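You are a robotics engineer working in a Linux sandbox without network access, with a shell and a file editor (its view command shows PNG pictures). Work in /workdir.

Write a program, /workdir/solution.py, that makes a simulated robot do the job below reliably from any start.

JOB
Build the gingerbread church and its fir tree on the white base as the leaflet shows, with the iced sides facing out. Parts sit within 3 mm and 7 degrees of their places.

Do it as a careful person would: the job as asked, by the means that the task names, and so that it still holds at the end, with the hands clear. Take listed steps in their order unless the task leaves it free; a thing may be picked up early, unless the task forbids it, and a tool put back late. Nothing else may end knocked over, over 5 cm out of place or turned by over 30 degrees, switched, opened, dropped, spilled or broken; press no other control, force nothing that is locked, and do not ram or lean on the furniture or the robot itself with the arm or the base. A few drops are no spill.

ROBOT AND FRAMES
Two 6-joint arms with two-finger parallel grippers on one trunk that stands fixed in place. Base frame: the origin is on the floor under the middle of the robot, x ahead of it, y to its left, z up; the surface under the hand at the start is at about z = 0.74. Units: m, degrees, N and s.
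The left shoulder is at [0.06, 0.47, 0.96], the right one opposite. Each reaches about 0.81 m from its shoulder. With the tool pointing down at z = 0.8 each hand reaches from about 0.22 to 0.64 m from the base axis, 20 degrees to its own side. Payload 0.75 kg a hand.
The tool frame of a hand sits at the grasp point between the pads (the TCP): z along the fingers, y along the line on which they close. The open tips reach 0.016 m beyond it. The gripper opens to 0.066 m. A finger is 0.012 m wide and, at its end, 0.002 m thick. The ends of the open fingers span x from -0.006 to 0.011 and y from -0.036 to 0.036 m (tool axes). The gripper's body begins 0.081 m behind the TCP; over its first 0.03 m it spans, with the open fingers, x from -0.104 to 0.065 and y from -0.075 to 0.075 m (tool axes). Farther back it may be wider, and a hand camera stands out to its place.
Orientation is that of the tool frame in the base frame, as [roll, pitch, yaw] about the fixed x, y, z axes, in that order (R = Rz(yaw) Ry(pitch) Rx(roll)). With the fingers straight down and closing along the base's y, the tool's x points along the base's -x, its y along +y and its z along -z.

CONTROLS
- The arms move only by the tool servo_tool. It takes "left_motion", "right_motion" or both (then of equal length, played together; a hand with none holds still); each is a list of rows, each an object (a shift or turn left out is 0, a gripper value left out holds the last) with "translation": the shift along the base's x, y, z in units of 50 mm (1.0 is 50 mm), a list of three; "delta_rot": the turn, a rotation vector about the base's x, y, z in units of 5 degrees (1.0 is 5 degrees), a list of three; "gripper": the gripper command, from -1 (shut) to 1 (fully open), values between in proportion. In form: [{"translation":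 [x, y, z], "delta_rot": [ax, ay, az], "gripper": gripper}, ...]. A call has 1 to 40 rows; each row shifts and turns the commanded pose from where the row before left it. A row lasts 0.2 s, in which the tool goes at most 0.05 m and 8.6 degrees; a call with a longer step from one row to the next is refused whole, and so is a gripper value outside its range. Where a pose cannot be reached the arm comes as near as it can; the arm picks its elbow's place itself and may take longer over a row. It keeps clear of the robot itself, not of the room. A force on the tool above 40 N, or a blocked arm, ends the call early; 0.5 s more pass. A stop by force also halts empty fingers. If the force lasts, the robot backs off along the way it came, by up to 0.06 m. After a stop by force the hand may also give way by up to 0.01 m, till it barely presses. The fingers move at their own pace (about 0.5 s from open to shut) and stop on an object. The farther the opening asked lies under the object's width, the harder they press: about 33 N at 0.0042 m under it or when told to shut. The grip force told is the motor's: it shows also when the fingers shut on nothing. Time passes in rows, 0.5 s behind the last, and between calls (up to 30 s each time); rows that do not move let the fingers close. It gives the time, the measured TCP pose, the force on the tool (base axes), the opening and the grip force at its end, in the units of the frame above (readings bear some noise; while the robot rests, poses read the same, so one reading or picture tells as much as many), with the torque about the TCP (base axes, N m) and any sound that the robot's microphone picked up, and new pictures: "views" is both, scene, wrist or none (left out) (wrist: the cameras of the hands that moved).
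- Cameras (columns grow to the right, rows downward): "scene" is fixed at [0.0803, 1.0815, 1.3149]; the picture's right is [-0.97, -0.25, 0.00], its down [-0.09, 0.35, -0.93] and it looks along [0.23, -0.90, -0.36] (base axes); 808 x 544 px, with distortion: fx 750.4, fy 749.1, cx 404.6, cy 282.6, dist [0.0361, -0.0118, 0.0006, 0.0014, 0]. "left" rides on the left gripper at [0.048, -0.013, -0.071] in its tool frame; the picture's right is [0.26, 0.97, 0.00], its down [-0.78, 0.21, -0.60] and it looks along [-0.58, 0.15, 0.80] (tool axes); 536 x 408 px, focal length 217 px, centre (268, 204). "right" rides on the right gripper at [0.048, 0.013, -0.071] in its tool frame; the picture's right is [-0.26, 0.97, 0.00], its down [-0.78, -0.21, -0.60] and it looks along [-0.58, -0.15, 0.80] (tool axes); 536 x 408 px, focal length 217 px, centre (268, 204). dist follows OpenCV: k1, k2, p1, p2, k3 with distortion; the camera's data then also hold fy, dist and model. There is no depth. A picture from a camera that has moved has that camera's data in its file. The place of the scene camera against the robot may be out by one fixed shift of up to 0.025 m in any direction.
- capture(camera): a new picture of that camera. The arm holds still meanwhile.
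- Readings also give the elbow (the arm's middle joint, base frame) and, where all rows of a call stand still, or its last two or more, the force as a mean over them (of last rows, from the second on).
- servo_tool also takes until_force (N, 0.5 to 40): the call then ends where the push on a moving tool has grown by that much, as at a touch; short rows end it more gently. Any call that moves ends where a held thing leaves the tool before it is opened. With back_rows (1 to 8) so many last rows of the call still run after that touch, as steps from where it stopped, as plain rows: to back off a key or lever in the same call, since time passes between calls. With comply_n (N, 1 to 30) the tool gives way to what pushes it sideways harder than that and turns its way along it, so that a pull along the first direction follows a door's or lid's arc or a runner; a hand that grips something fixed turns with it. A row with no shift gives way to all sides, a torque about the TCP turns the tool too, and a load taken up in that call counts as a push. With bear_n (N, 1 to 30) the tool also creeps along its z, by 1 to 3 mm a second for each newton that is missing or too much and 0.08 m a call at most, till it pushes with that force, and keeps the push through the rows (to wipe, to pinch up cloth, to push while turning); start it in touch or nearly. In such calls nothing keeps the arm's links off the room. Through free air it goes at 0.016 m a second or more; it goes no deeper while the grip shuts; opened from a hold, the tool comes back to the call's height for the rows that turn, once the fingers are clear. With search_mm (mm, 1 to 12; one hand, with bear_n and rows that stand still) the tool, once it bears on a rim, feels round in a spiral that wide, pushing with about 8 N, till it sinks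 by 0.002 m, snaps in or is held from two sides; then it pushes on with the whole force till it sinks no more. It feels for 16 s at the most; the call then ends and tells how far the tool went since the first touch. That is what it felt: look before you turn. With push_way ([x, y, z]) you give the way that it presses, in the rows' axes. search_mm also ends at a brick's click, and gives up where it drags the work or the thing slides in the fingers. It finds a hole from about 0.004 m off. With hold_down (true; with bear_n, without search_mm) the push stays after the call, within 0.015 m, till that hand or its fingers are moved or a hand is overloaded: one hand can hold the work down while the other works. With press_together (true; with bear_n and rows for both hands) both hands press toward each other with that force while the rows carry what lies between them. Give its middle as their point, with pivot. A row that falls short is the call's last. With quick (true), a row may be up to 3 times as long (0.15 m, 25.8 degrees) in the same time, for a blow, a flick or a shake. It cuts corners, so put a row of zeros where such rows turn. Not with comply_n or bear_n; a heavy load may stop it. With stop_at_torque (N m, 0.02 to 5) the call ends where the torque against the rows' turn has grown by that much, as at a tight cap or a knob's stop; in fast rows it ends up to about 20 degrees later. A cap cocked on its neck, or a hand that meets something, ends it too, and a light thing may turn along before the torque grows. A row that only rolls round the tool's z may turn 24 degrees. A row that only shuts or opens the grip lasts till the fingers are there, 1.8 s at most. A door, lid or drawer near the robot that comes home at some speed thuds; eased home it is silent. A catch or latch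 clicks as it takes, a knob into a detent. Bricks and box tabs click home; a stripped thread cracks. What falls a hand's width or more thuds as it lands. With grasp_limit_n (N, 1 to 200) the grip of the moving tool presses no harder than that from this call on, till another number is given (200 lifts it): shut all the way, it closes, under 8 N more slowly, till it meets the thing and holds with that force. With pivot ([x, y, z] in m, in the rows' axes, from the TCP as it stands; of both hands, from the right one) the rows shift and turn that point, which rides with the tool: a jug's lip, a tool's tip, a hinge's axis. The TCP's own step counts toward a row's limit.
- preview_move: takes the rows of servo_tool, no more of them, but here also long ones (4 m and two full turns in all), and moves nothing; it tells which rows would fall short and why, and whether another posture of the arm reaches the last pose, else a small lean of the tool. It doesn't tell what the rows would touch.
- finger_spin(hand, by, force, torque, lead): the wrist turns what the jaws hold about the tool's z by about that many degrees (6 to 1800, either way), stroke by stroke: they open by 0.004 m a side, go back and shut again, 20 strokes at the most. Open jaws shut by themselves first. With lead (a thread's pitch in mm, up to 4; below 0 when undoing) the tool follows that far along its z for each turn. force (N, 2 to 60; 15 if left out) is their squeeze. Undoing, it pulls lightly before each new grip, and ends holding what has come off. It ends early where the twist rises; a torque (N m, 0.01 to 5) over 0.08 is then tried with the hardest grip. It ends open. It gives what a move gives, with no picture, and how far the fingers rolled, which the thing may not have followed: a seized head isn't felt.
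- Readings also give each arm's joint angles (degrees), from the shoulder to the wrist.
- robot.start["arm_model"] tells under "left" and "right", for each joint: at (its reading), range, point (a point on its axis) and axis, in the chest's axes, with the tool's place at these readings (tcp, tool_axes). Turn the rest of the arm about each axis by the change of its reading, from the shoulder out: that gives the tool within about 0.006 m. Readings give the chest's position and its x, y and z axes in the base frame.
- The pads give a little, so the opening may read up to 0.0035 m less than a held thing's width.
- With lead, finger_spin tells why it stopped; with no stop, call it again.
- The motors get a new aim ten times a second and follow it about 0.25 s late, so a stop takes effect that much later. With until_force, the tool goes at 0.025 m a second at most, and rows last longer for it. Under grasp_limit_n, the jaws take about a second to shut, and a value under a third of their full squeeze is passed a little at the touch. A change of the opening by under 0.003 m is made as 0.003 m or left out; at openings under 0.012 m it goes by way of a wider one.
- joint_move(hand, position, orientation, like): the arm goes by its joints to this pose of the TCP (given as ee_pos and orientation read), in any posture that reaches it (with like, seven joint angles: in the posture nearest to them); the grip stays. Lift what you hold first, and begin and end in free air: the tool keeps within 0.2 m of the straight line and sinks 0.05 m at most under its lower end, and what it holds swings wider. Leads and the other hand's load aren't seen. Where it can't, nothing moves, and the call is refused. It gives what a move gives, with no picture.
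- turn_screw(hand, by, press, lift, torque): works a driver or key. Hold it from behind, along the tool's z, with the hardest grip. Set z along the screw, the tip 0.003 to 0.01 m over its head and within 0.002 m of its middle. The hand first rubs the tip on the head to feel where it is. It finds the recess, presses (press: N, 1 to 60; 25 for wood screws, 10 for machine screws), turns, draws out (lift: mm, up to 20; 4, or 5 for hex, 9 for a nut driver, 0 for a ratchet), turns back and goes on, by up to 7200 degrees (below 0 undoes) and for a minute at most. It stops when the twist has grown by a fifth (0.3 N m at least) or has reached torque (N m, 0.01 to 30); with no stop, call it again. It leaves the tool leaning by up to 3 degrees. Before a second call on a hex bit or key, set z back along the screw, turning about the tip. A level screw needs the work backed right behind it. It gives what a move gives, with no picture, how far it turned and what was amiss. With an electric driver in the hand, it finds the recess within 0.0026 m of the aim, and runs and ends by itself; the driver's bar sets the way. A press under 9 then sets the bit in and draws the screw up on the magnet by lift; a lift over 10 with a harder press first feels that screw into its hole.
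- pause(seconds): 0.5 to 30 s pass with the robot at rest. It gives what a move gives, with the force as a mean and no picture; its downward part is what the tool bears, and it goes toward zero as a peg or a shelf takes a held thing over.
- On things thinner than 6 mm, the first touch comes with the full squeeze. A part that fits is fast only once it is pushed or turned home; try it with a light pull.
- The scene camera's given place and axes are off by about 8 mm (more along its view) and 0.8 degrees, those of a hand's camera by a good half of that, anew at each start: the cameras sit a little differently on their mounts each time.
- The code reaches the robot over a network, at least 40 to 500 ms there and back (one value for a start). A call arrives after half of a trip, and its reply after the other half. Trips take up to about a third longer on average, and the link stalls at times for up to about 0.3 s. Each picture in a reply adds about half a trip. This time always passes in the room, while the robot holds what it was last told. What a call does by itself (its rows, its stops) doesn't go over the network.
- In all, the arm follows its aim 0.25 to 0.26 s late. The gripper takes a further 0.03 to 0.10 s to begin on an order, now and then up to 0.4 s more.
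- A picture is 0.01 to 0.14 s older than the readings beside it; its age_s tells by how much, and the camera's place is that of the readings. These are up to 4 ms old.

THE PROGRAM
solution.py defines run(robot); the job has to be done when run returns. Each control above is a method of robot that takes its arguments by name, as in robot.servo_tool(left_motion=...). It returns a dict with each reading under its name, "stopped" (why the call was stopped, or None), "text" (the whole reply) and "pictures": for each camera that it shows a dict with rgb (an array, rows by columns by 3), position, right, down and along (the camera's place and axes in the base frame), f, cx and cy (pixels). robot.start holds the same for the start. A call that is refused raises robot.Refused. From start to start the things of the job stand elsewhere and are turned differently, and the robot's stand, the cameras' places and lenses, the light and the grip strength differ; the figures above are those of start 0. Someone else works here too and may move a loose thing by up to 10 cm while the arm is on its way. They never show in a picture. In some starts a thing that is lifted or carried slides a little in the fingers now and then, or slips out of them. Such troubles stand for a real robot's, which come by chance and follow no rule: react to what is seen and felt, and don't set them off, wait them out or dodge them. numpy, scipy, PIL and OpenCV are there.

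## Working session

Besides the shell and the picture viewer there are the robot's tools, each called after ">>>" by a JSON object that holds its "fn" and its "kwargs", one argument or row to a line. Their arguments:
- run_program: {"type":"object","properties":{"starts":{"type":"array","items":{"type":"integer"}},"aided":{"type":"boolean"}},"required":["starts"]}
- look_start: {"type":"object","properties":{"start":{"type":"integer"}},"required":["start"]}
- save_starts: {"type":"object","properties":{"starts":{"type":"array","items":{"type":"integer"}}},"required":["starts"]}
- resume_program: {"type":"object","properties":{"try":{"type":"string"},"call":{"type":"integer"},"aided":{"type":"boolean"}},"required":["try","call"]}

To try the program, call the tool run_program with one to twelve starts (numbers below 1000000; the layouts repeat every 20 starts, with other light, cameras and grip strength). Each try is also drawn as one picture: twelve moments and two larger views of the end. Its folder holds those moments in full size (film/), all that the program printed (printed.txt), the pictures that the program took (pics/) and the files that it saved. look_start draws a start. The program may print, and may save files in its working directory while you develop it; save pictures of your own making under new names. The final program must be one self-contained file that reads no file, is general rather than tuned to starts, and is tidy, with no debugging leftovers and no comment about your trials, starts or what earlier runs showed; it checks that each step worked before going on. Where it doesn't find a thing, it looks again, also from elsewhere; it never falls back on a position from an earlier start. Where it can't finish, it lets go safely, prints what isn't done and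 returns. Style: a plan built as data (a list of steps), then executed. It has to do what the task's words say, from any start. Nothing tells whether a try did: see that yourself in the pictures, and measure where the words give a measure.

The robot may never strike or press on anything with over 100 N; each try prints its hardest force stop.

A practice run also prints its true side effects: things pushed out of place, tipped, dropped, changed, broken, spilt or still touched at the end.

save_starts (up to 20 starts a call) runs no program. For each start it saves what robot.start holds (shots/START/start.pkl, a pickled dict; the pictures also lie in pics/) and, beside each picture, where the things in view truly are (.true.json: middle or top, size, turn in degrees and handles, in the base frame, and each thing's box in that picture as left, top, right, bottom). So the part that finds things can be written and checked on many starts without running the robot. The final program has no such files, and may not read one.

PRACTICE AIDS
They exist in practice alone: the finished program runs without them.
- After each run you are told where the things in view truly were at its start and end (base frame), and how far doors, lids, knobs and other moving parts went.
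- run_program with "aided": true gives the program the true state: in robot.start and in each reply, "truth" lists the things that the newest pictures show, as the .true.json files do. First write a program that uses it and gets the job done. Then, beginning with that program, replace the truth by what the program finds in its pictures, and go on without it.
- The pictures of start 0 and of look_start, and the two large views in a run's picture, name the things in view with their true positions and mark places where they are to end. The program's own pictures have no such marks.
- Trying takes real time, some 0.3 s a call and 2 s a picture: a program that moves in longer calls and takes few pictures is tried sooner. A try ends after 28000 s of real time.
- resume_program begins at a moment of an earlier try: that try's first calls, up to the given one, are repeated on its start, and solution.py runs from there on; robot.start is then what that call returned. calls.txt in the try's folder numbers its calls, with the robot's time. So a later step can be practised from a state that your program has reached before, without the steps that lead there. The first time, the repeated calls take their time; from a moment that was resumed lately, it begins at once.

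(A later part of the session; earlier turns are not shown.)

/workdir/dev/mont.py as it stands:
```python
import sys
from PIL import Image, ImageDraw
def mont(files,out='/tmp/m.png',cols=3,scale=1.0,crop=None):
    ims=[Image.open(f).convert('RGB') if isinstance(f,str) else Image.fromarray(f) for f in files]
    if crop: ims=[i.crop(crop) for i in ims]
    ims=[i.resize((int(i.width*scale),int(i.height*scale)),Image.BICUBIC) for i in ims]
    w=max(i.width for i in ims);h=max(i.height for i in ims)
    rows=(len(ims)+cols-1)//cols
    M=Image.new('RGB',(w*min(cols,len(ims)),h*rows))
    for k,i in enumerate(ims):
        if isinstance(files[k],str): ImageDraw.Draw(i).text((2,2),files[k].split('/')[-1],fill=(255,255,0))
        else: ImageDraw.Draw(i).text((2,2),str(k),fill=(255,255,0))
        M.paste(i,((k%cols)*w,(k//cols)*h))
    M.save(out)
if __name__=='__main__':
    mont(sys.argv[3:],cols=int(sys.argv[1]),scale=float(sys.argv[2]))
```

```bash
cd /workdir; cat src/d_match.py src/e_shapes.py
```

```text
from c_render import *  # DEV

# ---------------------------------------------------------------- fitting the model to a picture

CONTRASTS = np.array([[0.3, 0.55, 0.15], [1.3, -1.1, -0.2], [-0.3, -0.5, 0.8]], np.float32)
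STEP = 0.5  # pixels between the samples of a profile across an edge
HALF = 6  # samples on either side of the edge
GLARE = 0.6  # pixels by which a bright patch spreads over a black one


def hue(rgb):
    """Colour without brightness."""
    log = np.log(np.maximum(rgb, 0) + 12.0)
    return np.stack([log[..., 0] - log[..., 1], log[..., 2] - log[..., 1]], -1)


def edge_points(rgb, usable, most):
    """Pixels on the edges of a drawing, with the direction across each."""
    contrast = rgb @ CONTRASTS.T
    gx, gy = (cv2.Scharr(contrast, -1, *d, scale=1 / 32) for d in ((1, 0), (0, 1)))
    xx, yy, xy = (np.einsum("ijk,ijk->ij", a, b) for a, b in ((gx, gx), (gy, gy), (gx, gy)))
    power = xx + yy
    v, u = np.nonzero((power > 50) & usable)
    xx, yy, xy = (cv2.GaussianBlur(m, (5, 5), 1.0)[v, u] for m in (xx, yy, xy))
    angle = 0.5 * np.arctan2(2 * xy, xx - yy)
    across = np.c_[np.cos(angle), np.sin(angle)]
    du, dv = np.rint(across).astype(int).T
    keep = (power[v, u] >= power[v + dv, u + du]) & (power[v, u] > power[v - dv, u - du])
    keep = np.nonzero(keep & (np.hypot(xx - yy, 2 * xy) > 0.6 * (xx + yy)))[0]
    keep = np.random.default_rng(0).permutation(keep)[:most]
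    return np.c_[u, v][keep], across[keep]


def profiles(image, pixels, across, half):
    at = pixels[:, None] + (np.arange(-half, half + 1) * STEP)[:, None] * across[:, None]
    return cv2.remap(image, at.astype(np.float32), None, cv2.INTER_CUBIC, borderMode=cv2.BORDER_REPLICATE)


def slide(drawn, seen, reach):
    """Where along each seen profile the drawn one fits best (pixels), and how well (up to 1)."""
    window = np.exp(-0.5 * ((np.arange(2 * HALF) - HALF + 0.5) / 3.6) ** 2).astype(np.float32)
    want, have = (np.diff(p @ CONTRASTS.T, axis=1) for p in (drawn, seen))
    weighted = want * window[:, None]
    own = (weighted * want).sum((1, 2))[:, None]
    count = 2 * reach + 1
    power = (have * have).sum(2)
    cross = np.stack([np.einsum("ijk,ijk->i", weighted, have[:, k:k + 2 * HALF]) for k in range(count)], 1)
    other = np.stack([power[:, k:k + 2 * HALF] @ window for k in range(count)], 1)
    likeness = cross / np.sqrt(own * (other + 0.04 * own) + 1e-6)
    want_hue, have_hue = hue(drawn), hue(seen)
    wrong = sum(np.linalg.norm(have_hue[:, k:k + count] - want_hue[:, k, None], axis=2) for k in (2, 2 * HALF - 2))
    score = likeness - 0.6 * np.maximum(wrong - 0.3, 0)
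    best = np.argmax(score - 0.12 * np.linspace(-1, 1, count) ** 2, 1)
    rows, inner = np.arange(len(best)), np.clip(best, 1, count - 2)
    before, here, after = (likeness[rows, inner + k] for k in (-1, 0, 1))
    fine = np.clip(0.5 * (after - before) / np.maximum(2 * here - before - after, 1e-3), -1, 1)
    return (inner + fine - reach) * STEP, np.where(best == inner, score[rows, best], 0)


class Matches:
    """Edge points of the model (in their body's frame) and the line in the picture where each lies."""

    def __init__(self, rgb, hidden, lens, camera, bodies, reach, scale=1.0, fineness=2, most=4000):
        small = lens.scaled(scale)
        size = (small.width, small.height)
        rgb = cv2.resize(rgb.astype(np.float32), size, interpolation=cv2.INTER_AREA)
        hidden = cv2.resize(hidden.astype(np.float32), size, interpolation=cv2.INTER_AREA) > 0
        drawing = Drawing(small, camera, bodies, fineness)
        drawn = cv2.GaussianBlur(drawing.rgb, (5, 5), 0.65)
        if scale < 1:
            rgb = cv2.GaussianBlur(rgb, (5, 5), 0.55)
        known = ((drawing.owner >= 0) & ~hidden).astype(np.uint8)
        usable = cv2.erode(known, np.ones((5, 5), np.uint8), borderValue=0) > 0
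        pixels, across = edge_points(drawn, usable, most)
        if len(pixels) < 20:
            pixels, across, usable = np.full((1, 2), 3), np.array([[1.0, 0.0]]), np.ones_like(usable)
        ratio = (rgb[usable][::7] + 2) / (drawn[usable][::7] + 2)
        rgb = rgb / (np.median(ratio / ratio[:, 1:2], 0) * np.median(ratio[:, 1]))
        steps = int(reach / STEP)
        wanted = profiles(drawn, pixels, across, HALF)
        offset, self.score = slide(wanted, profiles(rgb, pixels, across, HALF + steps), steps)
        before, after = wanted[:, HALF - 3].sum(1), wanted[:, HALF + 3].sum(1)
        offset += GLARE * scale * (after - before) / (after + before + 1)
        beside = np.rint(pixels[:, None] + np.array([0, -1, 1, -1.8, 1.8])[:, None] * across[:, None]).astype(int)
        near = drawing.nearness[beside[..., 1], beside[..., 0]]
        u, v = beside[np.arange(len(beside)), np.argmax(near * [1, 0.997, 0.997, 0.985, 0.985], 1)].T
        self.body = np.maximum(drawing.owner[v, u], 0)
        world = apply(camera, small.rays(pixels) / np.maximum(drawing.nearness[v, u], 1e-4)[:, None])
        back = np.array([inv(place) for _, place in bodies])[self.body]
        self.points = np.einsum("nij,nj->ni", back[:, :3, :3], world) + back[:, :3, 3]
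        self.seen = (pixels + offset[:, None] * across + 0.5) / scale - 0.5
        self.across = across
        self.miss = offset / scale
from d_match import *  # DEV

# ---------------------------------------------------------------- the shapes of the kit
# A standing part's frame is at the middle of its lower edge: x along it, z up, the icing towards -y.

BROWN, WHITE, TEAL, WOOD = (150, 85, 45), (215, 213, 205), (75, 125, 125), (180, 155, 112)
RED, GREEN, YELLOW, BLUE = (175, 30, 35), (40, 115, 50), (190, 150, 20), (40, 85, 160)
CHOCOLATE, SHADOW = (58, 42, 38), (130, 128, 122)
THICK, SLOT, TAB = 7.7, 8.7, 12.0  # a plate's thickness, a slot's width, a tab's height
BASE_TOP = 18.0
FLOOR = BASE_TOP - TAB


def rectangle(width, height, x=0.0, y=0.0):
    return np.array([[-1, -1], [1, -1], [1, 1], [-1, 1]]) * [width / 2, height / 2] + [x, y]


def circle(radius, x=0.0, y=0.0):
    angles = np.arange(16) * np.pi / 8
    return np.c_[np.cos(angles), np.sin(angles)] * radius + [x, y]


def mirrored(*half):
    half = np.array(half, float)
    return np.vstack([half, (half[half[:, 0] > 0] * [-1, 1])[::-1]])


def arch(half, sill, spring, tip, x=0.0):
    return mirrored((half, sill), (half, spring), (0.74 * half, 0.44 * spring + 0.56 * tip), (0, tip)) + [x, 0]


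def tabbed(tab, *rest):
    return mirrored((tab / 2, 0), (tab / 2, TAB), (rest[0][0], TAB), *rest)


def inset(loop, by):
    runs = np.roll(loop, -1, 0) - loop
    inward = runs[:, ::-1] * [-1, 1] / np.linalg.norm(runs, axis=1)[:, None]
    before = np.roll(inward, 1, 0)
    return loop + by * (inward + before) / np.maximum(1 + (inward * before).sum(1), 0.4)[:, None]


def lifted(loop, z):
    return np.c_[loop, np.full(len(loop), z)]


def band(lower, upper, colour):
    corners = zip(lower, np.roll(lower, -1, 0), np.roll(upper, -1, 0), upper)
    return [Face([quad], colour) for quad in corners]


def slab(outline, bottom, top, colour, side=None, pockets=(), floor=0.0, inside=None):
    faces = [Face([lifted(outline, top)] + [lifted(p[::-1], top) for p in pockets], colour),
             Face([lifted(outline[::-1], bottom)], colour)]
    faces += band(lifted(outline, bottom), lifted(outline, top), side or colour)
    for pocket in pockets:
        faces += band(lifted(pocket[::-1], floor), lifted(pocket[::-1], top), inside)
        faces.append(Face([lifted(pocket, floor)], inside))
    return faces


def lathed(profile, colour):
    rings = [lifted(circle(radius), z) for radius, z in profile]
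    ends = [Face([rings[-1]], colour), Face([rings[0][::-1]], colour)]
    return [face for lower, upper in zip(rings, rings[1:]) for face in band(lower, upper, colour)] + ends


def piping(loop, z):
    """A line of white icing along a loop."""
    crest = lifted(loop, z + 1.3)
    return band(lifted(inset(loop, -0.6), z), crest, WHITE) + band(crest, lifted(inset(loop, 0.6), z), WHITE)


def moved(faces, frame):
    return [Face([apply(frame, loop) for loop in f.loops], f.colour, frame[:3, :3] @ f.normal) for f in faces]


def plate(outline, border=None, windows=(), coat=None, both_sides=False):
    half = THICK / 2
    lines = ([] if border is None else [border]) + [loop for loop, _ in windows]
    patches = list(windows) + ([(inset(outline, 0.9), coat)] if coat else [])
    icing = [face for loop in lines for face in piping(loop, half)]
    icing += [Face([lifted(loop, half + 0.3)], colour) for loop, colour in patches]
    if both_sides:
        icing += moved(icing, pose(rotation=ry(np.pi)))
    return moved(slab(outline, -half, half, BROWN) + icing, pose(rotation=rx(np.pi / 2)))


def wall(width, height, tab, *windows):
    border = mirrored((width / 2 - 2.9, 15.5), (width / 2 - 2.9, height - 2.5))
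    return plate(tabbed(tab, (width / 2, height)), border, windows)


def lattice(half_x, half_y, z):
    """The roof's crossing lines of icing."""
    faces = []
    for middle, slope in product(np.arange(-84, 85, 28), (-1, 1)):
        xs = np.clip([middle - half_y, middle + half_y], -half_x, half_x)
        (a, b), side = np.c_[xs, slope * (xs - middle)], np.array([-slope, 1]) * 0.6
        faces.append(Face([lifted([a - side, b - side, b + side, a + side], z)], WHITE))
    return faces


def upright(*bands):
    """Boxes (middle, half size) around a plate, from (half width, bottom, top)."""
    return [((0, 0, (low + high) / 2), (half, 4.5, (high - low) / 2)) for half, low, high in bands]


class Shape:
    """How a thing looks, the boxes that enclose it and the stand that it comes on."""

    def __init__(self, name, faces, boxes, stand=None, raised=0.0):
        self.name, self.mesh, self.boxes = name, Mesh(faces), np.array(boxes, float)
        self.stand, self.raised = stand, raised


def holder(tab, height=TAB):
    faces = slab(rectangle(tab + 13.8, 28), 0, height, WOOD, (125, 115, 80),
                 [rectangle(tab + 1.2, SLOT)], 0.1, (80, 62, 40))
    return Shape("holder", faces, [((0, 0, height / 2), (tab / 2 + 7, 14, height / 2))])


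NAVE, TOWER, TREE = 58.0, -50.0, (-112.0, -45.0)  # where they stand on the base
BASE_SLOTS = [rectangle(SLOT, 31.1, *TREE)] + [slot for k in (-1, 1) for slot in (
    rectangle(SLOT, 57.1, NAVE + 61 * k), rectangle(81.1, SLOT, NAVE, 41 * k),
    rectangle(SLOT, 25.1, TOWER + 23 * k), rectangle(37.1, SLOT, TOWER, 26 * k))]

MAT = Shape("mat", [Face([lifted(rectangle(1400, 2000), 0)], TEAL)], [((0, 0, -50), (700, 1000, 50))])
BASE = Shape(
    "base",
    slab(rectangle(300, 170), 0, BASE_TOP, WHITE, (150, 160, 155), BASE_SLOTS, FLOOR, SHADOW)
    + [Face([lifted(circle(6.1, TOWER, -43 - 15 * k), BASE_TOP + 0.5)], colour)
       for k, colour in enumerate((RED, GREEN, RED))],
    [((0, 0, 9), (150, 85, 9))])
GABLE = Shape(
    "gable wall",
    plate(tabbed(56, (44.9, 50.8), (59.2, 58), (65.8, 67.4), (60.2, 70), (54.8, 64.8), (0, 104)),
          mirrored((42.1, 15.5), (42.1, 70.9), (0, 100.4)),
          [(circle(12, 0, 76.6), RED)] + [(arch(8, 24.5, 41, 54.5, x), GREEN) for x in (-18, 18)]),
    upright((28, 0, 12), (45, 12, 78), (66, 52, 70), (30, 78, 90), (13, 90, 102)), holder(56))
LONG_WALL = Shape(
    "long wall",
    wall(112, 70, 80, *[(arch(9, 25.4, 43.1, 58.4, x), colour) for x, colour in ((-33, RED), (0, YELLOW), (33, BLUE))]),
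    upright((40, 0, 12), (56, 12, 70)), holder(80))
NARROW_WALL = Shape(
    "narrow tower wall",
    wall(42, 127, 24, (arch(8.1, 90.5, 104.4, 117.6), YELLOW), (arch(4.9, 37.5, 57, 65.4), BLUE)),
    upright((12, 0, 12), (21, 12, 127)), holder(24))
WIDE_WALL = Shape(
    "wide tower wall",
    wall(54, 127, 36, (arch(8.1, 90.5, 104.4, 117.6), YELLOW), (circle(6.5, 0, 75.7), RED),
         (arch(13, 17.5, 38.5, 60.5), CHOCOLATE)),
    upright((18, 0, 12), (27, 12, 127)), holder(36))
ROOF = Shape(
    "roof",
    slab(rectangle(146, 66), 0, 8, BROWN) + piping(rectangle(138.2, 58.2), 8) + lattice(69, 29, 9)
    + lathed([(10.4, 8), (9.8, 18), (8, 23), (3.8, 25)], RED),
    [((0, 0, 4), (73, 33, 4)), ((0, 0, 16), (8, 8, 9))])
STICK = Shape(
    "peppermint stick",
    moved(lathed([(5, -65), (5, 65)], WHITE), pose(rotation=ry(np.pi / 2))),
    [((0, 0, 0), (65, 4.5, 4.5))],
    Shape("cradle", [face for x in (-45, 45) for face in slab(rectangle(10, 30, x), 0, 12.7, WOOD, (125, 115, 80))],
          [((x, 0, 6.5), (5, 15, 6.5)) for x in (-45, 45)]), raised=13.0)
LID = Shape(
    "tower lid",
    slab(rectangle(58, 64), 7, 15, BROWN, None, [rectangle(SLOT, 21.1)], 7, (80, 42, 22))
    + piping(rectangle(55, 61), 15) + slab(rectangle(36, 42), 0, 7, BROWN),
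    [((0, 0, 11), (29, 32, 4)), ((0, 0, 3.5), (18, 21, 3.5))])
TREE_FOOT = Shape(
    "fir tree foot",
    plate(mirrored((15, 0), (15, 12), (29, 12), (15.5, 33.5), (23.6, 33.5), (12.4, 55), (4.7, 55), (4.7, 34.5)),
          coat=GREEN, both_sides=True),
    upright((15, 0, 12), (29, 12, 22), (23, 22, 42), (17, 42, 55)), holder(30))
TREE_TOP = Shape(
    "fir tree top",
    plate(mirrored((4.7, 23.5), (4.7, 0), (29, 0), (15.5, 21.5), (23.6, 21.5), (12.2, 43.5), (17.6, 43.5), (0, 74)),
          coat=GREEN, both_sides=True),
    upright((29, 0, 10), (23, 10, 30), (17, 30, 54), (9, 54, 74)), holder(58))
SPIRE_FOOT = Shape(
    "spire foot",
    plate(mirrored((10, 0), (10, 7.5), (25, 7.5), (12.3, 57.5), (4.6, 57.5), (4.6, 32.6)),
          mirrored((22.4, 10), (10.9, 56), (6.3, 56), (6.3, 31.2)), both_sides=True),
    upright((10, 0, 7.5), (25, 7.5, 30), (19, 30, 57.5)), holder(20, 7.5))
SPIRE_TOP = Shape(
    "spire top",
    plate(mirrored((4.5, 26.6), (4.5, 0), (25, 0), (3.9, 81.2), (3.9, 92.3), (11.8, 92.3), (11.8, 100),
                   (3.9, 100), (3.9, 109)),
          mirrored((6.4, 27.6), (6.4, 2), (22.5, 2), (2, 82), (2, 94.3), (9.9, 94.3), (9.9, 98.4),
                   (2, 98.4), (2, 107.1)), both_sides=True),
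    upright((25, 0, 25), (19, 25, 55), (12, 55, 109)), holder(50))
```

```bash
cd /workdir; cat src/f_kin.py src/g_world.py
```

```text
from e_shapes import *  # DEV

# ---------------------------------------------------------------- the robot's own geometry

SIDE = {"left": 1, "right": -1}
UPPER_ARM, FOREARM, HAND = np.array([60.0, 0, 300]), 300.0, 199.7
CRANK = np.arctan2(UPPER_ARM[0], UPPER_ARM[2])
LOWEST, HIGHEST = np.array([-150, -95, 30, -150, 16, -168]) * DEG, np.array([150, 66, 160, 150, 120, 168]) * DEG
DOWN = np.diag([-1.0, 1.0, -1.0])
WIDEST = 66.0
FINGER = np.array([(0.1, 16), (8.3, 16), (19.4, -32), (24.7, -42.3), (27.3, -46.8), (27.3, -49.5), (25.7, -53),
                   (18, -70), (-10, -70), (-25, -54)])  # its outline in the tool's x and z


def shoulder(hand):
    return np.array([60.0, 470.0 * SIDE[hand], 960.0])


def camera_mount(hand):
    s = SIDE[hand]
    axes = [[0.2555 * s, 0.9668, 0], [-0.776, 0.205 * s, -0.5966], [-0.5768, 0.1525 * s, 0.8025]]
    return pose((48, -12.8 * s, -71.2), orthonormal(axes))


def chain(hand, q):
    """For joint angles (one set or many): the tool's pose, and a point and direction of each axis."""
    q = np.moveaxis(np.asarray(q, float), -1, 0)
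    waist = rz(q[0])
    upper = waist @ ry(q[1])
    fore = upper @ ry(q[2] - np.pi / 2)
    rolled = fore @ rx(q[3])
    last = rolled @ ry(q[4]) @ rx(q[5])
    elbow = shoulder(hand) + upper @ UPPER_ARM
    root, wrist = np.broadcast_to(shoulder(hand), elbow.shape), elbow + FOREARM * fore[..., 0]
    axes = [waist[..., 2], waist[..., 1], waist[..., 1], fore[..., 0], rolled[..., 1], last[..., 0]]
    tool = pose(wrist + HAND * last[..., 0], last @ ry(np.pi / 2))
    return tool, np.stack([root, root, elbow, wrist, wrist, wrist], -2), np.stack(axes, -2)


def joints(hand, tool):
    """The joint angles for tool poses; out of reach, the elbow comes out straight."""
    wrist = tool[..., :3, 3] - HAND * tool[..., :3, 2] - shoulder(hand)
    out, upper = np.hypot(wrist[..., 0], wrist[..., 1]), norm(UPPER_ARM)
    bend = np.arccos(np.clip(((wrist ** 2).sum(-1) - upper ** 2 - FOREARM ** 2) / (2 * upper * FOREARM), -1, 1))
    waist = np.arctan2(wrist[..., 1], wrist[..., 0])
    lean = np.arctan2(out, wrist[..., 2]) - np.arctan2(FOREARM * np.sin(bend), upper + FOREARM * np.cos(bend))
    rest = ry(np.pi / 2 - lean - bend) @ rz(-waist) @ tool[..., :3, :3] @ ry(-np.pi / 2)
    return np.stack([waist, lean - CRANK, bend + CRANK, np.arctan2(rest[..., 1, 0], -rest[..., 2, 0]),
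                     np.arccos(np.clip(rest[..., 0, 0], -1, 1)), np.arctan2(rest[..., 0, 1], rest[..., 0, 2])], -1)


def leeway(q):
    """Degrees that the tightest joint has left; negative where the pose is not to be used."""
    return np.minimum(q - LOWEST, HIGHEST - q).min(-1) / DEG


def gravity_torques(hand, q):
    """Roughly what each joint bears of the arm's weight, in N m."""
    tool, points, axes = chain(hand, q)
    root, elbow, wrist = (points[..., k, :] for k in (1, 2, 3))
    links = ((root + elbow) / 2, 2), ((elbow + wrist) / 2, 3), (wrist + 85 * tool[..., :3, 2], 6)
    return sum((axes * np.cross(centre[..., None, :] - points, -0.008 * UP)).sum(-1) * (np.arange(6) < carried)
               for centre, carried in links)


def finger_sides(opening):
    """The outlines of the inner and the outer side of both fingers, in the tool's frame."""
    back = 16 - FINGER[:, 1]
    sides = [np.c_[FINGER[:, 0], opening / 2 + y, FINGER[:, 1]] for y in (0.1 * back, 2 + 0.39 * np.minimum(back, 72))]
    return np.array([[side * [1, sign, 1] for side in sides] for sign in (1, -1)])


def hand_balls(opening):
    """Balls (x, y, z, radius) that stand for the fingers, the gripper's body and its cameras."""
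    balls = [(48, 0, -82, 28), (-55, 0, -115, 30), (-88, 0, -115, 32), (0, 0, -135, 36), (0, 0, -175, 36)]
    balls += [(x, y, -88, 20) for x in (-12, 20) for y in (-57, -28, 0, 28, 57)]
    for back in (0, 5, 11, 18, 26, 36, 48, 62):
        xs = np.linspace(-0.36 * back, 8.3 + 0.23 * back + 5 * (back > 50), 2 + back // 14)
        for x, y, sign in product(xs, (0.1 * back, 2 + 0.39 * back), (-1, 1)):
            balls.append((x, sign * (opening / 2 + y), 16 - back, 0.03 * back))
    return np.array(balls, float)


def finger_mask(lens, camera, opening):
    """Which pixels the fingers cover, for a camera given in the tool's frame."""
    mask = np.zeros((lens.height, lens.width), np.uint8)
    for inner, outer in lens.project(apply(inv(camera), finger_sides(opening))):
        for polygon in [inner, outer, *np.stack([inner, np.roll(inner, 1, 0), np.roll(outer, 1, 0), outer], 1)]:
            cv2.fillPoly(mask, [np.rint(np.clip(polygon, -2e4, 2e4)).astype(np.int32)], 1)
    return mask


def seat_of_camera(hand, lens, rgb, opening):
    """The camera's pose on the hand, from where the dark fingers show in its picture."""
    light = np.log(np.clip(rgb.max(2), 25, 130).astype(np.float32))
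    shares = np.linspace(0, 1, 12)[:, None]
    tails, runs = [], []
    for inner, outer in finger_sides(opening):
        for a, b, length in ((outer[1], outer[2], 0.7), (inner[0], inner[-1], 0.9), (inner[0], inner[1], 1.0)):
            tails.append(a + (b - a) * length * shares)
            runs.append(np.tile((b - a) / norm(b - a), (len(shares), 1)))
    tails, runs, camera = np.vstack(tails), np.vstack(runs), camera_mount(hand)
    here, ahead = (lens.project(apply(inv(camera), points)) for points in (tails, tails + runs))
    outward = (ahead - here)[:, ::-1] * [-1, 1] / np.linalg.norm(ahead - here, axis=1)[:, None]
    outward *= np.repeat([-1, 1, -1, 1, -1, 1], len(shares))[:, None]
    for step, count, blur in ((1.5, 8, 3.0), (0.5, 4, 1.5), (0.15, 4, 0.8)):
        shifts = np.array(list(product(range(-count, count + 1), repeat=3))) * step
        pixels = lens.project(apply(inv(camera), tails - shifts[:, None]))
        soft = cv2.GaussianBlur(light, (0, 0), blur)
        outside, inside = (cv2.remap(soft, (pixels + k * blur * outward).astype(np.float32), None, cv2.INTER_LINEAR,
                                     borderMode=cv2.BORDER_REPLICATE) for k in (1, -1))
        camera = shifted(camera, shifts[np.argmax((outside - inside).sum(1))])
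    return camera
from f_kin import *  # DEV

# ---------------------------------------------------------------- what is believed about the room
# One Kalman filter holds the errors of both arms, of their cameras and of every thing's pose.


def adjoint(frame):
    """Carries a small shift and turn, given in a frame, over to the base frame."""
    out = np.zeros((6, 6))
    out[:3, :3] = out[3:, 3:] = frame[:3, :3]
    out[:3, 3:] = np.cross(frame[:3, 3], frame[:3, :3].T).T
    return out


class Frame:
    """A pose that is estimated against a parent: another frame, an arm, or nothing."""

    def __init__(self, world, parent, local, doubt):
        self.world, self.parent, self.local = world, parent, local
        self.block = world.enrol(self, doubt)

    @property
    def pose(self):
        return self.local if self.parent is None else self.parent.pose @ self.local

    def motion(self):
        """How the frame moves with each of the filter's unknowns."""
        out = np.zeros((6, self.world.size)) if self.parent is None else self.parent.motion()
        out[:, self.block] += adjoint(self.pose)
        return out

    def correct(self, step):
        self.local = self.local @ twist(step[self.block])

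    def attach(self, parent, doubt, place=None):
        """Ties the frame to a new parent, where it is now or at the given place."""
        place = self.pose if place is None else place
        self.parent, self.local = parent, inv(parent.pose) @ place
        self.world.reset(self.block, doubt)


class Thing(Frame):
    def __init__(self, world, shape, parent, local, doubt):
        super().__init__(world, parent, local, doubt)
        self.shape, self.name = shape, shape.name
        self.edges, self.match = 0, 0.0  # in the last picture: edge points due, and the share found


class ArmModel:
    """Where a tool truly is for given joint readings: each joint is offset and sags."""

    def __init__(self, world, hand):
        self.world, self.hand = world, hand
        self.q, self.opening, self.local = np.zeros(6), WIDEST, np.zeros(12)
        self.block = world.enrol(self, np.array([1, 1, 1, 2.5, 2.5, 4, 0.01, 0.1, 0.2, 0.6, 0.6, 0.01]) * DEG)
        self.camera = Frame(world, self, camera_mount(hand), spread(4, 0.4))

    def errors(self, q):
        return self.local[:6] + self.local[6:] * gravity_torques(self.hand, q)

    def tool_at(self, q):
        return chain(self.hand, q + self.errors(q))[0]

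    def joints_for(self, tool):
        q = joints(self.hand, tool)
        return q - self.errors(q - self.local[:6])

    @property
    def pose(self):
        return self.tool_at(self.q)

    def motion(self):
        _, points, axes = chain(self.hand, self.q + self.errors(self.q))
        columns = np.c_[np.cross(points, axes), axes].T
        out = np.zeros((6, self.world.size))
        out[:, self.block] = np.c_[columns, columns * gravity_torques(self.hand, self.q)]
        return out

    def correct(self, step):
        self.local = self.local + step[self.block]

    def moved_to(self, q):
        far = min(1.0, np.abs(q - self.q).max() / (40 * DEG))
        self.world.loosen(self.block[:6], np.array([0.04, 0.05, 0.06, 0.12, 0.12, 0.12]) * DEG * np.sqrt(far + 0.03))
        self.q = q


class View:
    """A picture, its lens and the pixels in it that tell nothing."""

    def __init__(self, picture):
        self.rgb = np.asarray(picture["rgb"])
        height, width = self.rgb.shape[:2]
        self.lens = Lens(picture["f"], picture["cx"] - 0.5, picture["cy"] - 0.5, width, height)
        self.told = pose(np.array(picture["position"]) * 1000,
                         orthonormal([picture[axis] for axis in ("right", "down", "along")]))
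        self.hidden = np.zeros((height, width), bool)

    def hide_fingers(self, seat, opening):
        fingers = finger_mask(self.lens, seat, opening)
        away = cv2.distanceTransform(1 - fingers, cv2.DIST_L2, 3)
        soft = cv2.GaussianBlur(self.rgb, (3, 3), 0)
        black = ((soft.max(2) < 95) & (np.ptp(soft, axis=2) < 16) & (away < 25)).astype(np.uint8)
        black = cv2.dilate(cv2.erode(black, np.ones((11, 11), np.uint8)), np.ones((15, 15), np.uint8))
        self.hidden = (away < 3) | (black > 0)


# Passes of a fit: the picture's scale, the pixels searched, and the misses (full pixels) still heeded.
WIDE = ((0.25, 4, 12, 4), (0.5, 5, 8, 2))
CLOSE = ((0.5, 4, 5, 1.5), (1.0, 3, 2.5, 0.8), (1.0, 2, 1.0, 0.6))
SHAPE_DOUBT = spread(0.12, 0.2)  # no single picture places a thing better than this


class World:
    def __init__(self):
        self.members, self.things, self.covariance = [], [], np.zeros((0, 0))

    @property
    def size(self):
        return len(self.covariance)

    def enrol(self, member, doubt):
        block = np.arange(self.size, self.size + len(doubt))
        self.members.append(member)
        self.covariance = np.pad(self.covariance, (0, len(doubt)))
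        self.loosen(block, doubt)
        return block

    def loosen(self, block, doubt):
        self.covariance[block, block] += np.square(doubt)

    def reset(self, block, doubt):
        self.covariance[block, :] = self.covariance[:, block] = 0
        self.loosen(block, doubt)

    def add(self, shape, parent, local, doubt):
        self.things.append(Thing(self, shape, parent, local, doubt))
        return self.things[-1]

    def shift(self, step):
        for member in self.members:
            member.correct(step)

    def evidence(self, view, camera, things, found, tolerance, trust):
        """Sums up what the matched edges say, as information about the filter's unknowns."""
        eye, eye_motion = camera.pose, camera.motion()
        information, pull = np.zeros((self.size, self.size)), np.zeros(self.size)
        for number, thing in enumerate(things):
            own = found.body == number
            thing.edges, thing.match = int(own.sum()), 0.0
            if thing.edges < 6:
                continue
            points, across = apply(thing.pose, found.points[own]), found.across[own]
            near = apply(inv(eye), points)
            miss = ((found.seen[own] - view.lens.project(near)) * across).sum(1)
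            weight = np.clip((found.score[own] - 0.55) / 0.3, 0, 1) / (1 + (miss / tolerance) ** 2) ** 2
            thing.match = float(np.mean(weight > 0.2))
            if thing.match < trust:
                continue
            slope = np.c_[across, -(across * near[:, :2]).sum(1) / near[:, 2]] * view.lens.f / near[:, 2:]
            slope, middle = slope @ eye[:3, :3].T, points.mean(0)
            rows = np.c_[slope, np.cross(points - middle, slope)]
            square = rows.T @ (rows * weight[:, None]) / tolerance ** 2
            cap = np.linalg.inv(np.eye(6) + square * SHAPE_DOUBT ** 2)
            link = adjoint(pose(-middle)) @ (thing.motion() - eye_motion)
            information += link.T @ (cap @ square @ link)
            pull += link.T @ (cap @ (rows.T @ (weight * miss))) / tolerance ** 2
        return information, pull

    def fit(self, view, camera, passes=CLOSE, things=None):
        """Adjusts all poses until the drawn edges lie on those in the picture."""
        things = self.things if things is None else things
        prior, total = np.linalg.inv(self.covariance), np.zeros(self.size)
        for scale, reach, first, last in passes:
            found = Matches(view.rgb, view.hidden, view.lens, camera.pose,
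                            [(thing.shape.mesh, thing.pose) for thing in things], reach, scale, 3, 6000)
            for tolerance in np.geomspace(first, last, 4):
                information, pull = self.evidence(view, camera, things, found, tolerance, 0.25 * (reach <= 2))
                step = np.linalg.solve(prior + information, pull - prior @ total)
                self.shift(step)
                total += step
        covariance = np.linalg.inv(prior + information)
        self.covariance = (covariance + covariance.T) / 2
```

```bash
cd /workdir; cat src/h_arm.py src/i_plan.py; cat dev/common.py
```

```text
from g_world import *  # DEV

# ---------------------------------------------------------------- driving an arm

STICTION = np.array([0.15, 0.7, 0.3, 0.3, 0.2, 0.15]) * DEG  # how far each joint's aim has to lead it


class Trouble(Exception):
    """A step did not come out as it should."""


def between(path, shift=30.0, turn=6.0):
    """Joint angles along a path, in steps of at most so many millimetres and degrees."""
    out = []
    for a, b in zip(path, path[1:]):
        tools = chain("left", np.linspace(a, b, 7))[0]
        far = np.linalg.norm(np.diff(tools[:, :3], axis=0), axis=1).sum(0)
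        count = int(max(far[3] / shift, norm(far[:3]) / np.sqrt(2) / (turn * DEG))) + 1
        out += list(np.linspace(a, b, count + 1)[1:])
    return np.array(out).reshape(-1, 6)


class Arm(ArmModel):
    def __init__(self, robot, world, hand):
        super().__init__(world, hand)
        self.robot, self.held, self.view = robot, None, None
        self.read(robot.start)
        self.wanted, self.lead = self.q, np.zeros(6)

    def read(self, reply):
        self.reply = reply
        if self.hand in reply["pictures"]:
            self.view = View(reply["pictures"][self.hand])
            told = self.view.told @ inv(camera_mount(self.hand))
        else:
            turn = Rotation.from_euler("xyz", reply[self.hand + "_orientation"], degrees=True)
            told = pose(np.array(reply[self.hand + "_ee_pos"]) * 1000, turn.as_matrix())
        self.moved_to(joints(self.hand, told))
        self.opening = reply[self.hand + "_grip_width"] * 1000
        self.force = np.array(reply.get(self.hand + "_mean force", reply[self.hand + "_wrist_force"]))

    def rows(self, path, pace):
        """Rows along a path of joint angles, with each aim ahead of its joint by the stiction."""
        rows, last = [], chain(self.hand, self.wanted + self.lead)[0]
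        for q in between([self.wanted, *path], 32 * pace, 7 * pace):
            self.lead = np.clip(self.lead + 6 * (q - self.wanted), -STICTION, STICTION)
            self.wanted, aim = q, chain(self.hand, q + self.lead)[0]
            step, last = gap(aim, last), aim
            count = int(max(norm(step[:3]) / 49, norm(step[3:]) / (8.4 * DEG))) + 1
            rows += [{"translation": (step[:3] / 50 / count).tolist(),
                      "delta_rot": (step[3:] / DEG / 5 / count).tolist()} for _ in range(count)]
        return rows

    def move(self, path=(), opening=None, look=False, pace=1.0, rest=0, touching=False, **options):
        """Follows a path of joint angles and tells whether it ran to its end."""
        rows = self.rows(path, pace) + [{} for _ in range(rest if len(path) else max(rest, 1))]
        if opening is not None:
            rows[0]["gripper"] = float(np.clip(2 * opening / WIDEST - 1, -1, 1))
        for first in range(0, len(rows), 40):
            views = "wrist" if look and first + 40 >= len(rows) else "none"
            self.read(self.robot.servo_tool(**{self.hand + "_motion": rows[first:first + 40]}, views=views, **options))
            if self.reply["stopped"] or "commanded pose" in self.reply["text"]:
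                self.wanted, self.lead = self.q, np.zeros(6)
                if look:
                    self.move(look=True)
                return False
        if not touching:
            self.wanted = self.q
        if look:
            self.study()
        return True

    def study(self, passes=CLOSE):
        """Fits the model to the newest picture of this hand's camera."""
        self.view.hide_fingers(self.camera.local, self.opening)
        self.world.fit(self.view, self.camera, passes)

    def straight(self, *tools):
        """Joint angles that lead the tool straight through these poses."""
        path, last = [], self.tool_at(self.wanted)
        for tool in tools:
            step = gap(tool, last)
            count = int(max(norm(step[:3]) / 20, norm(step[3:]) / (6 * DEG))) + 1
            path += [pose(last[:3, 3] + step[:3] * k / count, rot(step[3:] * k / count) @ last[:3, :3])
                     for k in range(1, count + 1)]
            last = tool
        path = self.joints_for(np.array(path))
        if leeway(path).min() < -9 or np.abs(np.diff([self.wanted, *path], axis=0)).max() > 60 * DEG:
            raise Trouble(f"the {self.hand} hand cannot reach there")
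        return path

    def settle(self, tool, within=0.7, tries=3):
        """Nudges the tool until its readings put it at the pose."""
        for _ in range(tries):
            off = gap(tool, self.pose)
            if norm(off[:3]) < within and norm(off[3:]) < within * DEG:
                return
            self.move(self.straight(tool))
from h_arm import *  # DEV

# ---------------------------------------------------------------- finding free ways and good grips

ROOM = 22.0  # kept around everything on the way
STAND_OFF = 40.0  # from here the open hand goes straight to its grip


def box_balls(shape, frame):
    """Small balls along the edges of a shape's boxes."""
    points = []
    for middle, half in shape.boxes:
        grid = np.array(list(product(*[np.linspace(-1, 1, int(h / 9) + 2) if h > 5 else [0.0] for h in half])))
        points.append(middle + grid[np.abs(grid).max(1) == 1] * (half - 3))
    points = apply(frame, np.vstack(points))
    return np.c_[points, np.full(len(points), 4.5)]


def arm_balls(arm, q, balls):
    """Middles and radii of the given balls of the hand and of balls along the forearm."""
    tool, points, _ = chain(arm.hand, q + arm.errors(q))
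    forearm = points[:, 2:3] + np.linspace(0, 1, 7)[:, None] * (points[:, 3:4] - points[:, 2:3])
    return np.concatenate([apply(tool, balls[:, :3]), forearm], 1), np.r_[balls[:, 3], np.full(7, 38.0)]


class Obstacles:
    """The things as boxes, a slope for the leaflet that leans behind them, and the other arm."""

    def __init__(self, arm, without=()):
        self.arm = arm
        self.boxes = [(thing.pose @ pose(middle), half) for thing in arm.world.things
                      if thing is not arm.held and thing not in without for middle, half in thing.shape.boxes]
        back = max(frame[0, 3] + np.abs(frame[0, :3]) @ half for frame, half in self.boxes[1:])
        slope = pose((back + 30, 0, arm.world.things[0].pose[2, 3]), ry(-50 * DEG)) @ pose((200, 0, -100))
        self.boxes.append((slope, np.array([200, 1000, 100])))
        middles, radii = arm_balls(arm.other, arm.other.q[None], hand_balls(arm.other.opening))
        self.other = middles[0], radii

    def gaps(self, q, balls):
        """For each set of joint angles, how far the arm is from the nearest obstacle (up to 40 mm)."""
        middles, radii = arm_balls(self.arm, q, balls)
        least = np.full(len(q), 40.0)
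        low, high = (middles - radii[:, None]).min(1) - 40, (middles + radii[:, None]).max(1) + 40
        for frame, half in self.boxes:
            reach = np.abs(frame[:3, :3]) @ half
            near = ((frame[:3, 3] + reach > low) & (frame[:3, 3] - reach < high)).all(1)
            if near.any():
                out = np.abs(apply(inv(frame), middles[near])) - half
                apart = np.linalg.norm(np.maximum(out, 0), axis=-1) + np.minimum(out.max(-1), 0)
                least[near] = np.minimum(least[near], (apart - radii).min(1))
        others, sizes = self.other
        for k in np.nonzero(((others.max(0) + 40 > low) & (others.min(0) - 40 < high)).all(1))[0]:
            least[k] = min(least[k], (cdist(middles[k], others) - radii[:, None] - sizes).min() - 10)
        return least


def route(arm, goal, opening=None):
    """A path of joint angles to the goal that keeps the arm and its load clear of everything."""
    balls = hand_balls(arm.opening if opening is None else opening)
    if arm.held:
        balls = np.vstack([balls, box_balls(arm.held.shape, arm.held.local)])
    obstacles, chance = Obstacles(arm), np.random.default_rng(0)
    end_gaps = obstacles.gaps(np.array([arm.wanted, goal]), balls) - 1.5
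    rise_and_fold = np.array([[0, -1, 0, 0, 1, 0], [0, -1, 1.6, 0, -0.6, 0]]) * DEG
    paths = [[arm.wanted, goal]]
    for size in np.linspace(3, 45, 500):
        shares = np.abs(chance.normal(0, 0.12, (2, 1))) * [[1], [-1]] + [[0], [1]]
        vias = arm.wanted + shares * (goal - arm.wanted) + chance.uniform(0, size, (2, 2)) @ rise_and_fold
        vias = np.clip(vias + chance.normal(0, 0.12 * size * DEG, (2, 6)), LOWEST + 4 * DEG, HIGHEST - 4 * DEG)
        paths.append([arm.wanted, *vias, goal])
    best = (-np.inf, None)
    for path in paths:
        for shift, turn in ((60, 30), (12, 6)):
            q = between(path, shift, turn)
            tips = chain(arm.hand, np.vstack([arm.wanted, goal, q]))[0][:, :3, 3]
            needed = np.minimum(ROOM, (end_gaps + 0.25 * cdist(tips[2:], tips[:2])).min(1))
            spare = (obstacles.gaps(q, balls) - needed).min()
            if spare <= best[0]:
                break
        else:
            best = (spare, path[1:])
            if spare >= 0:
                break
    if best[0] < -8:
        raise Trouble(f"there is no free way for the {arm.hand} arm")
    return best[1]


def travel(arm, tool, opening=None, look=False):
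    if not arm.move(route(arm, arm.joints_for(tool), opening), opening, look, rest=int(look)):
        raise Trouble(f"the {arm.hand} arm was stopped on its way")


def backed(tool, by=STAND_OFF):
    return tool @ pose((0, 0, -by))


def viewpoint(arm, point, towards, distance):
    """A free tool pose whose camera sees the point, as nearly as it can from the given direction."""
    ray = Lens(217, 268, 204, 536, 408).rays((268, 90))
    ray, tools, costs = ray / norm(ray), [], []
    onto_ray = orthonormal([(1, 0, 0), np.cross(ray, (1, 0, 0)), ray]).T
    rolls = rz(np.arange(0, 360, 20) * DEG)
    for heading, steep, farther in product(range(0, 360, 20), range(5, 126, 15), (0, 40, 90, 160)):
        axes = rz(heading * DEG) @ ry(np.pi + steep * DEG)
        cameras = pose(point - axes[:, 2] * (distance + farther), axes @ rolls @ onto_ray)
        tools.append(cameras @ inv(arm.camera.local))
        costs.append(2 * norm(axes[:, 2] + towards / norm(towards)) + farther / 150 + 0.5 * tools[-1][:, 2, 2])
    tools, costs = np.vstack(tools), np.concatenate(costs)
    q = arm.joints_for(tools)
    costs += 0.1 * np.abs(q - arm.q).max(1)
    order = [k for k in np.argsort(costs) if leeway(q[k]) > 5]
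    obstacles, balls = Obstacles(arm), hand_balls(WIDEST)
    for first in range(0, len(order), 60):
        some = np.array(order[first:first + 60])
        free = some[obstacles.gaps(q[some], balls) > 28]
        if len(free):
            return tools[free[0]]
    return None


PAD = np.array([4.0, 0.0, 10.0])  # the middle of the fingers' hold, in the tool's frame
Grip = namedtuple("Grip", "tool width opening cost")


def grips_at(spots, yaws, tilts, width, opening):
    """Grips on spots (x, y, z, cost) of a part, closing along its y turned by a yaw, leaning sideways."""
    return [Grip(pose(spot[:3], rz(yaw * DEG) @ ry(tilt * DEG) @ DOWN) @ pose(-PAD), width, opening,
                 spot[3] + (tilt / 40) ** 2) for spot, yaw, tilt in product(spots, yaws, tilts)]


def plate_grips(*spots):
    spots = {(x * sign, 0, z, cost) for x, z, cost in spots for sign in (-1, 1)}
    return grips_at(sorted(spots), (0, 180), range(-80, 81, 10), 8.0, 26.0)


GRIPS = {
    GABLE: plate_grips((0, 78, 0), (20, 68, 0.5)),
    LONG_WALL: plate_grips((0, 52, 0), (20, 52, 0.5)),
    NARROW_WALL: plate_grips((0, 108, 0)),
    WIDE_WALL: plate_grips((0, 108, 0), (0, 116, 0.5)),
    TREE_FOOT: plate_grips((0, 26, 0)),
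    SPIRE_FOOT: plate_grips((0, 23, 0)),
    TREE_TOP: plate_grips((0, 55, 0)),
    SPIRE_TOP: plate_grips((0, 64, 0)),
    ROOF: grips_at([(0, 0, 17.5, 0)], range(0, 360, 15), range(-50, 51, 10), 20.0, 44.0),
    STICK: grips_at([(x, 0, 3, abs(x) / 40) for x in (-20, 0, 20)], (0, 180), range(-50, 51, 10), 10.0, 28.0),
    LID: grips_at([(0, 0, 12, 0)], (90, 270), range(-60, 61, 10), 58.0, WIDEST),
}


def strain(arm, part, tools, opening):
    """How ill each row of tool poses suits the arm: infinite if out of reach or not free."""
    q = arm.joints_for(tools)
    spare = leeway(q).min(1)
    costs = np.full(len(q), np.inf)
    fit = (spare > 0) & (np.abs(np.diff(q, axis=1)).max((1, 2)) < 90 * DEG)
    if fit.any():
        gaps = Obstacles(arm, [part]).gaps(q[fit].reshape(-1, 6), hand_balls(opening)).reshape(fit.sum(), -1).min(1)
        costs[fit] = np.where(gaps > 0.5, 3 * np.exp(-spare[fit] / 8) + 3 * np.exp(-np.abs(gaps) / 4), np.inf)
    return costs
import sys; sys.path[:0]=['/workdir/src','/workdir/dev']
import os; os.environ['OPENBLAS_NUM_THREADS']='1'
from g_world import *
import pickle,time,json
from mont import mont
np.set_printoptions(precision=2,suppress=True,linewidth=200)
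OFF={s:np.array(o+(0,))*50. for s,o in enumerate([(0,0),(-1,2),(0,2),(0,-1),(0,2),(1,1),(0,2),(0,2),(0,0),(0,0),(0,0),(0,2),(0,3),(1,-1),(-1,0),(0,0),(-1,1),(0,2),(-1,1),(1,1)])}
LAY=[(GABLE,530,-270),(GABLE,530,-415),(LONG_WALL,440,-285),(LONG_WALL,440,-425),(NARROW_WALL,530,340),(NARROW_WALL,530,255),(WIDE_WALL,530,165),(WIDE_WALL,425,325),(SPIRE_FOOT,425,170),(SPIRE_TOP,425,245),(TREE_FOOT,315,210),(TREE_TOP,315,310),(ROOF,300,-150),(ROOF,300,40),(STICK,295,-380)]
def lidof(s):
    t=[t for c in ['scene','right'] for t in json.load(open(f'/workdir/shots/{s}/pics/000_{c}.true.json'))['things'] if 'lid' in t['name']][0]
    return at(t['centre'][0]*1000,t['centre'][1]*1000,0,t['yaw'])
def furnish(w,off,lid):
    flat=spread((1.5,1.5,.1),(.1,.1,1.5))
    w.mat=w.add(MAT,None,at(0,0,750),spread((.01,.01,3),.02))
    w.base=w.add(BASE,w.mat,at(460+off[0],-50+off[1],0,-90),flat)
    for sh,x,y in LAY:
        T=at(x+off[0],y+off[1],0,-90)
        if sh.stand: w.add(sh,w.add(sh.stand,w.mat,T,flat),at(0,0,sh.raised),spread((.4,.3,.1),(.7,.1,.5)))
        else: w.add(sh,w.mat,T,flat)
    w.add(LID,w.mat,lid,flat)
def overlay(view,cam,things,k=1,hid=True):
    fa,_,col,own=render(view.lens.scaled(k),cam,[(t.shape.mesh,t.pose) for t in things]); im=cv2.resize(view.rgb,fa.shape[::-1],interpolation=cv2.INTER_CUBIC)
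    o=own[fa]; e=(o!=np.roll(o,1,0))|(o!=np.roll(o,1,1))
    if hid: e&=cv2.resize(view.hidden.astype(np.uint8),fa.shape[::-1])==0
    im[e]=(im[e]*.3+np.array([255,0,255])*.7).astype(np.uint8); return im
def e6(v): return '[%s | %s]'%(' '.join('%.2f'%x for x in v[:3]),' '.join('%.2f'%(x/DEG) for x in v[3:]))
```

```bash
cd /workdir; cat solution.py; cat dev/fake.py; cat dev/mont.py
```

```text
import sys; sys.path.insert(0,'/workdir/dev')
from common import *
from i_plan import *
import traceback
def run(robot):
    tr=robot.start['truth']; get=lambda n:[t for t in tr if n in t['name']][0]
    off=np.array(get('spire top')['centre'])*1000-[425,245,804]; l=get('lid')
    w=World(); A={h:Arm(robot,w,h) for h in SIDE}; furnish(w,off,at(l['centre'][0]*1000,l['centre'][1]*1000,0,l['yaw']))
    A['left'].other,A['right'].other=A['right'],A['left']
    out=open('out.txt','w',buffering=1); LOG=[]
    def log(a,tag,p=None):
        LOG.append(dict(tag=tag,hand=a.hand,view=a.view,cam=a.camera.pose,things=[(t.name,t.pose) for t in w.things],tools={h:b.pose for h,b in A.items()},truth=a.reply.get('truth')))
        cv2.imwrite('o%03d.png'%(len(LOG)-1),overlay(a.view,a.camera.pose,w.things)[...,::-1])
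        print(len(LOG)-1,a.hand[0],tag,a.reply['time'],'w',a.opening,a.reply[a.hand+'_grip_force'],a.force,p and (p.name,p.edges,round(p.match,2),e6(gap(inv(A[hand].pose)@p.pose,inv(g.tool)))),file=out)
    import boot
    for h,a in A.items():
        a.camera.attach(a,spread(1,.4),a.pose@seat_of_camera(h,a.view.lens,a.view.rgb,66))
        for _ in range(3):
            P=w.covariance.copy(); w.reset(np.arange(36,w.size),np.full(w.size-36,1e-4)); a.study(((.125,4,25,8),)+WIDE); w.covariance=P
        a.study(); log(a,'start')
    park=lambda a:travel(a,pose((250,470*SIDE[a.hand],1040),DOWN),66)
    for a in A.values(): park(a)
    for sh,hand in ([(LONG_WALL,'right'),(LID,'right'),(GABLE,'right'),(ROOF,'right'),(STICK,'right')] if off[1]<20 else [(WIDE_WALL,'left'),(TREE_FOOT,'left'),(TREE_TOP,'left'),(SPIRE_FOOT,'left'),(SPIRE_TOP,'left')]):
      try:
        a=A[hand]; b=a.other; p=[t for t in w.things if t.shape is sh][0]; G=GRIPS[sh]
        T=p.pose@np.array([g.tool for g in G]); c=strain(a,p,np.stack([backed(T),T,shifted(T,UP*30)],1),G[0].opening)+[g.cost for g in G]
        g=G[np.argmin(c+.1*np.abs(a.joints_for(T)[:,5]))]
        travel(a,backed(p.pose@g.tool),g.opening,True); log(a,'above',p)
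        a.move(a.straight(p.pose@g.tool),pace=.5); a.settle(p.pose@g.tool,1.2,2); a.move(look=True); log(a,'at',p)
        w.loosen(p.block,spread(.4,1.5)); a.move(opening=0,rest=3,look=True); log(a,'shut',p)
        home=p.pose; par=p.parent; p.attach(a,spread(.4,.7)); a.held=p
        a.move(a.straight(shifted(a.pose,UP*30)),pace=.3,look=True); log(a,'lift',p)
        show=pose((370,SIDE[hand]*60,960),home[:3,:3])
        if sh not in(LID,ROOF): show=show@at(0,0,0,SIDE[hand]*60)
        w.loosen(p.block,spread(.3,.5)); travel(a,show@inv(p.local),look=True); log(a,'show',p)
        for d in ([(0,-1,0),(SIDE[hand],-.6,-.1)] if sh not in(LID,ROOF) else [show[:3,:3].T@(-.3,1,-.4),show[:3,:3].T@(-1,.4,-.1)]):
            v=viewpoint(b,apply(p.pose,(0,0,15)),p.pose[:3,:3]@d,130)
            w.loosen(p.block,spread(.3,.5)); travel(b,v,66,True); log(b,'side',p)
        park(b)
        travel(a,shifted(home,UP*35)@inv(p.local),look=True); log(a,'back',p)
        for z in (20,15):
            a.move(a.straight(shifted(home,UP*z)@inv(p.local)),pace=.3,look=True); log(a,'z%d %s'%(z,e6(untwist(inv(home)@p.pose))),p)
        w.loosen(p.block,spread(.5,1.5)); a.move(a.straight(shifted(home,UP*4)@inv(p.local)),pace=.1,look=True); log(a,'in %s'%e6(untwist(inv(home)@p.pose)),p)
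        a.move(opening=g.opening); a.held=None; p.attach(par,spread(1,2),home)
        a.move(a.straight(backed(a.pose)),look=True); log(a,'off',p)
      except Trouble:
        traceback.print_exc(file=out); break
    pickle.dump(LOG,open('log.pkl','wb'))
from common import *
from i_plan import *
import kin
class Fake:
    """ideal robot without pictures' content: smoke tests only"""
    def __init__(s,start):
        s.start=pickle.load(open(f'/workdir/shots/{start}/start.pkl','rb')); s.start['truth']=[t for c in ['scene','right','left'] for t in json.load(open(f'/workdir/shots/{start}/pics/000_{c}.true.json'))['things']]
        s.T={h:kin.tread(s.start,h) for h in SIDE}; s.g={h:.066 for h in SIDE}; s.t=0; s.n=0
    def servo_tool(s,views='none',**k):
        r=dict(s.start); r['pictures']={}; s.n+=1
        for h in SIDE:
            for row in k.get(h+'_motion',[]):
                s.T[h]=pose(s.T[h][:3,3]+np.array(row.get('translation',[0,0,0]))*.05,rot(np.array(row.get('delta_rot',[0,0,0.]))*5*DEG)@s.T[h][:3,:3]); s.t+=.2
                if 'gripper' in row: s.g[h]=max(.008,(row['gripper']+1)*.033)
            r[h+'_ee_pos']=s.T[h][:3,3]; r[h+'_orientation']=Rotation.from_matrix(s.T[h][:3,:3]).as_euler('xyz',degrees=True); r[h+'_grip_width']=s.g[h]
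            if views=='wrist' and h+'_motion' in k:
                C=s.T[h]@kin.MOUNT[h]; r['pictures'][h]=dict(s.start['pictures'][h],position=C[:3,3],right=C[:3,0],down=C[:3,1],along=C[:3,2],rgb=np.full((408,536,3),120,np.uint8))
        s.t+=.7; r['time']=s.t; r['text']=''; r['stopped']=None
        return r
if __name__=='__main__':
    sys.path.insert(0,'/workdir'); import solution
    os.makedirs('/tmp/fk',exist_ok=True); os.chdir('/tmp/fk'); f=Fake(int(sys.argv[1])); t=time.time(); solution.run(f); print(f.n,f.t,time.time()-t)
import sys
from PIL import Image, ImageDraw
def mont(files,out='/tmp/m.png',cols=3,scale=1.0,crop=None):
    ims=[Image.open(f).convert('RGB') if isinstance(f,str) else Image.fromarray(f) for f in files]
    if crop: ims=[i.crop(crop) for i in ims]
    ims=[i.resize((int(i.width*scale),int(i.height*scale)),Image.BICUBIC) for i in ims]
    w=max(i.width for i in ims);h=max(i.height for i in ims)
    rows=(len(ims)+cols-1)//cols
    M=Image.new('RGB',(w*min(cols,len(ims)),h*rows))
    for k,i in enumerate(ims):
        if isinstance(files[k],str): ImageDraw.Draw(i).text((2,2),files[k].split('/')[-1],fill=(255,255,0))
        else: ImageDraw.Draw(i).text((2,2),str(k),fill=(255,255,0))
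        M.paste(i,((k%cols)*w,(k//cols)*h))
    M.save(out)
if __name__=='__main__':
    mont(sys.argv[3:],cols=int(sys.argv[1]),scale=float(sys.argv[2]))
```

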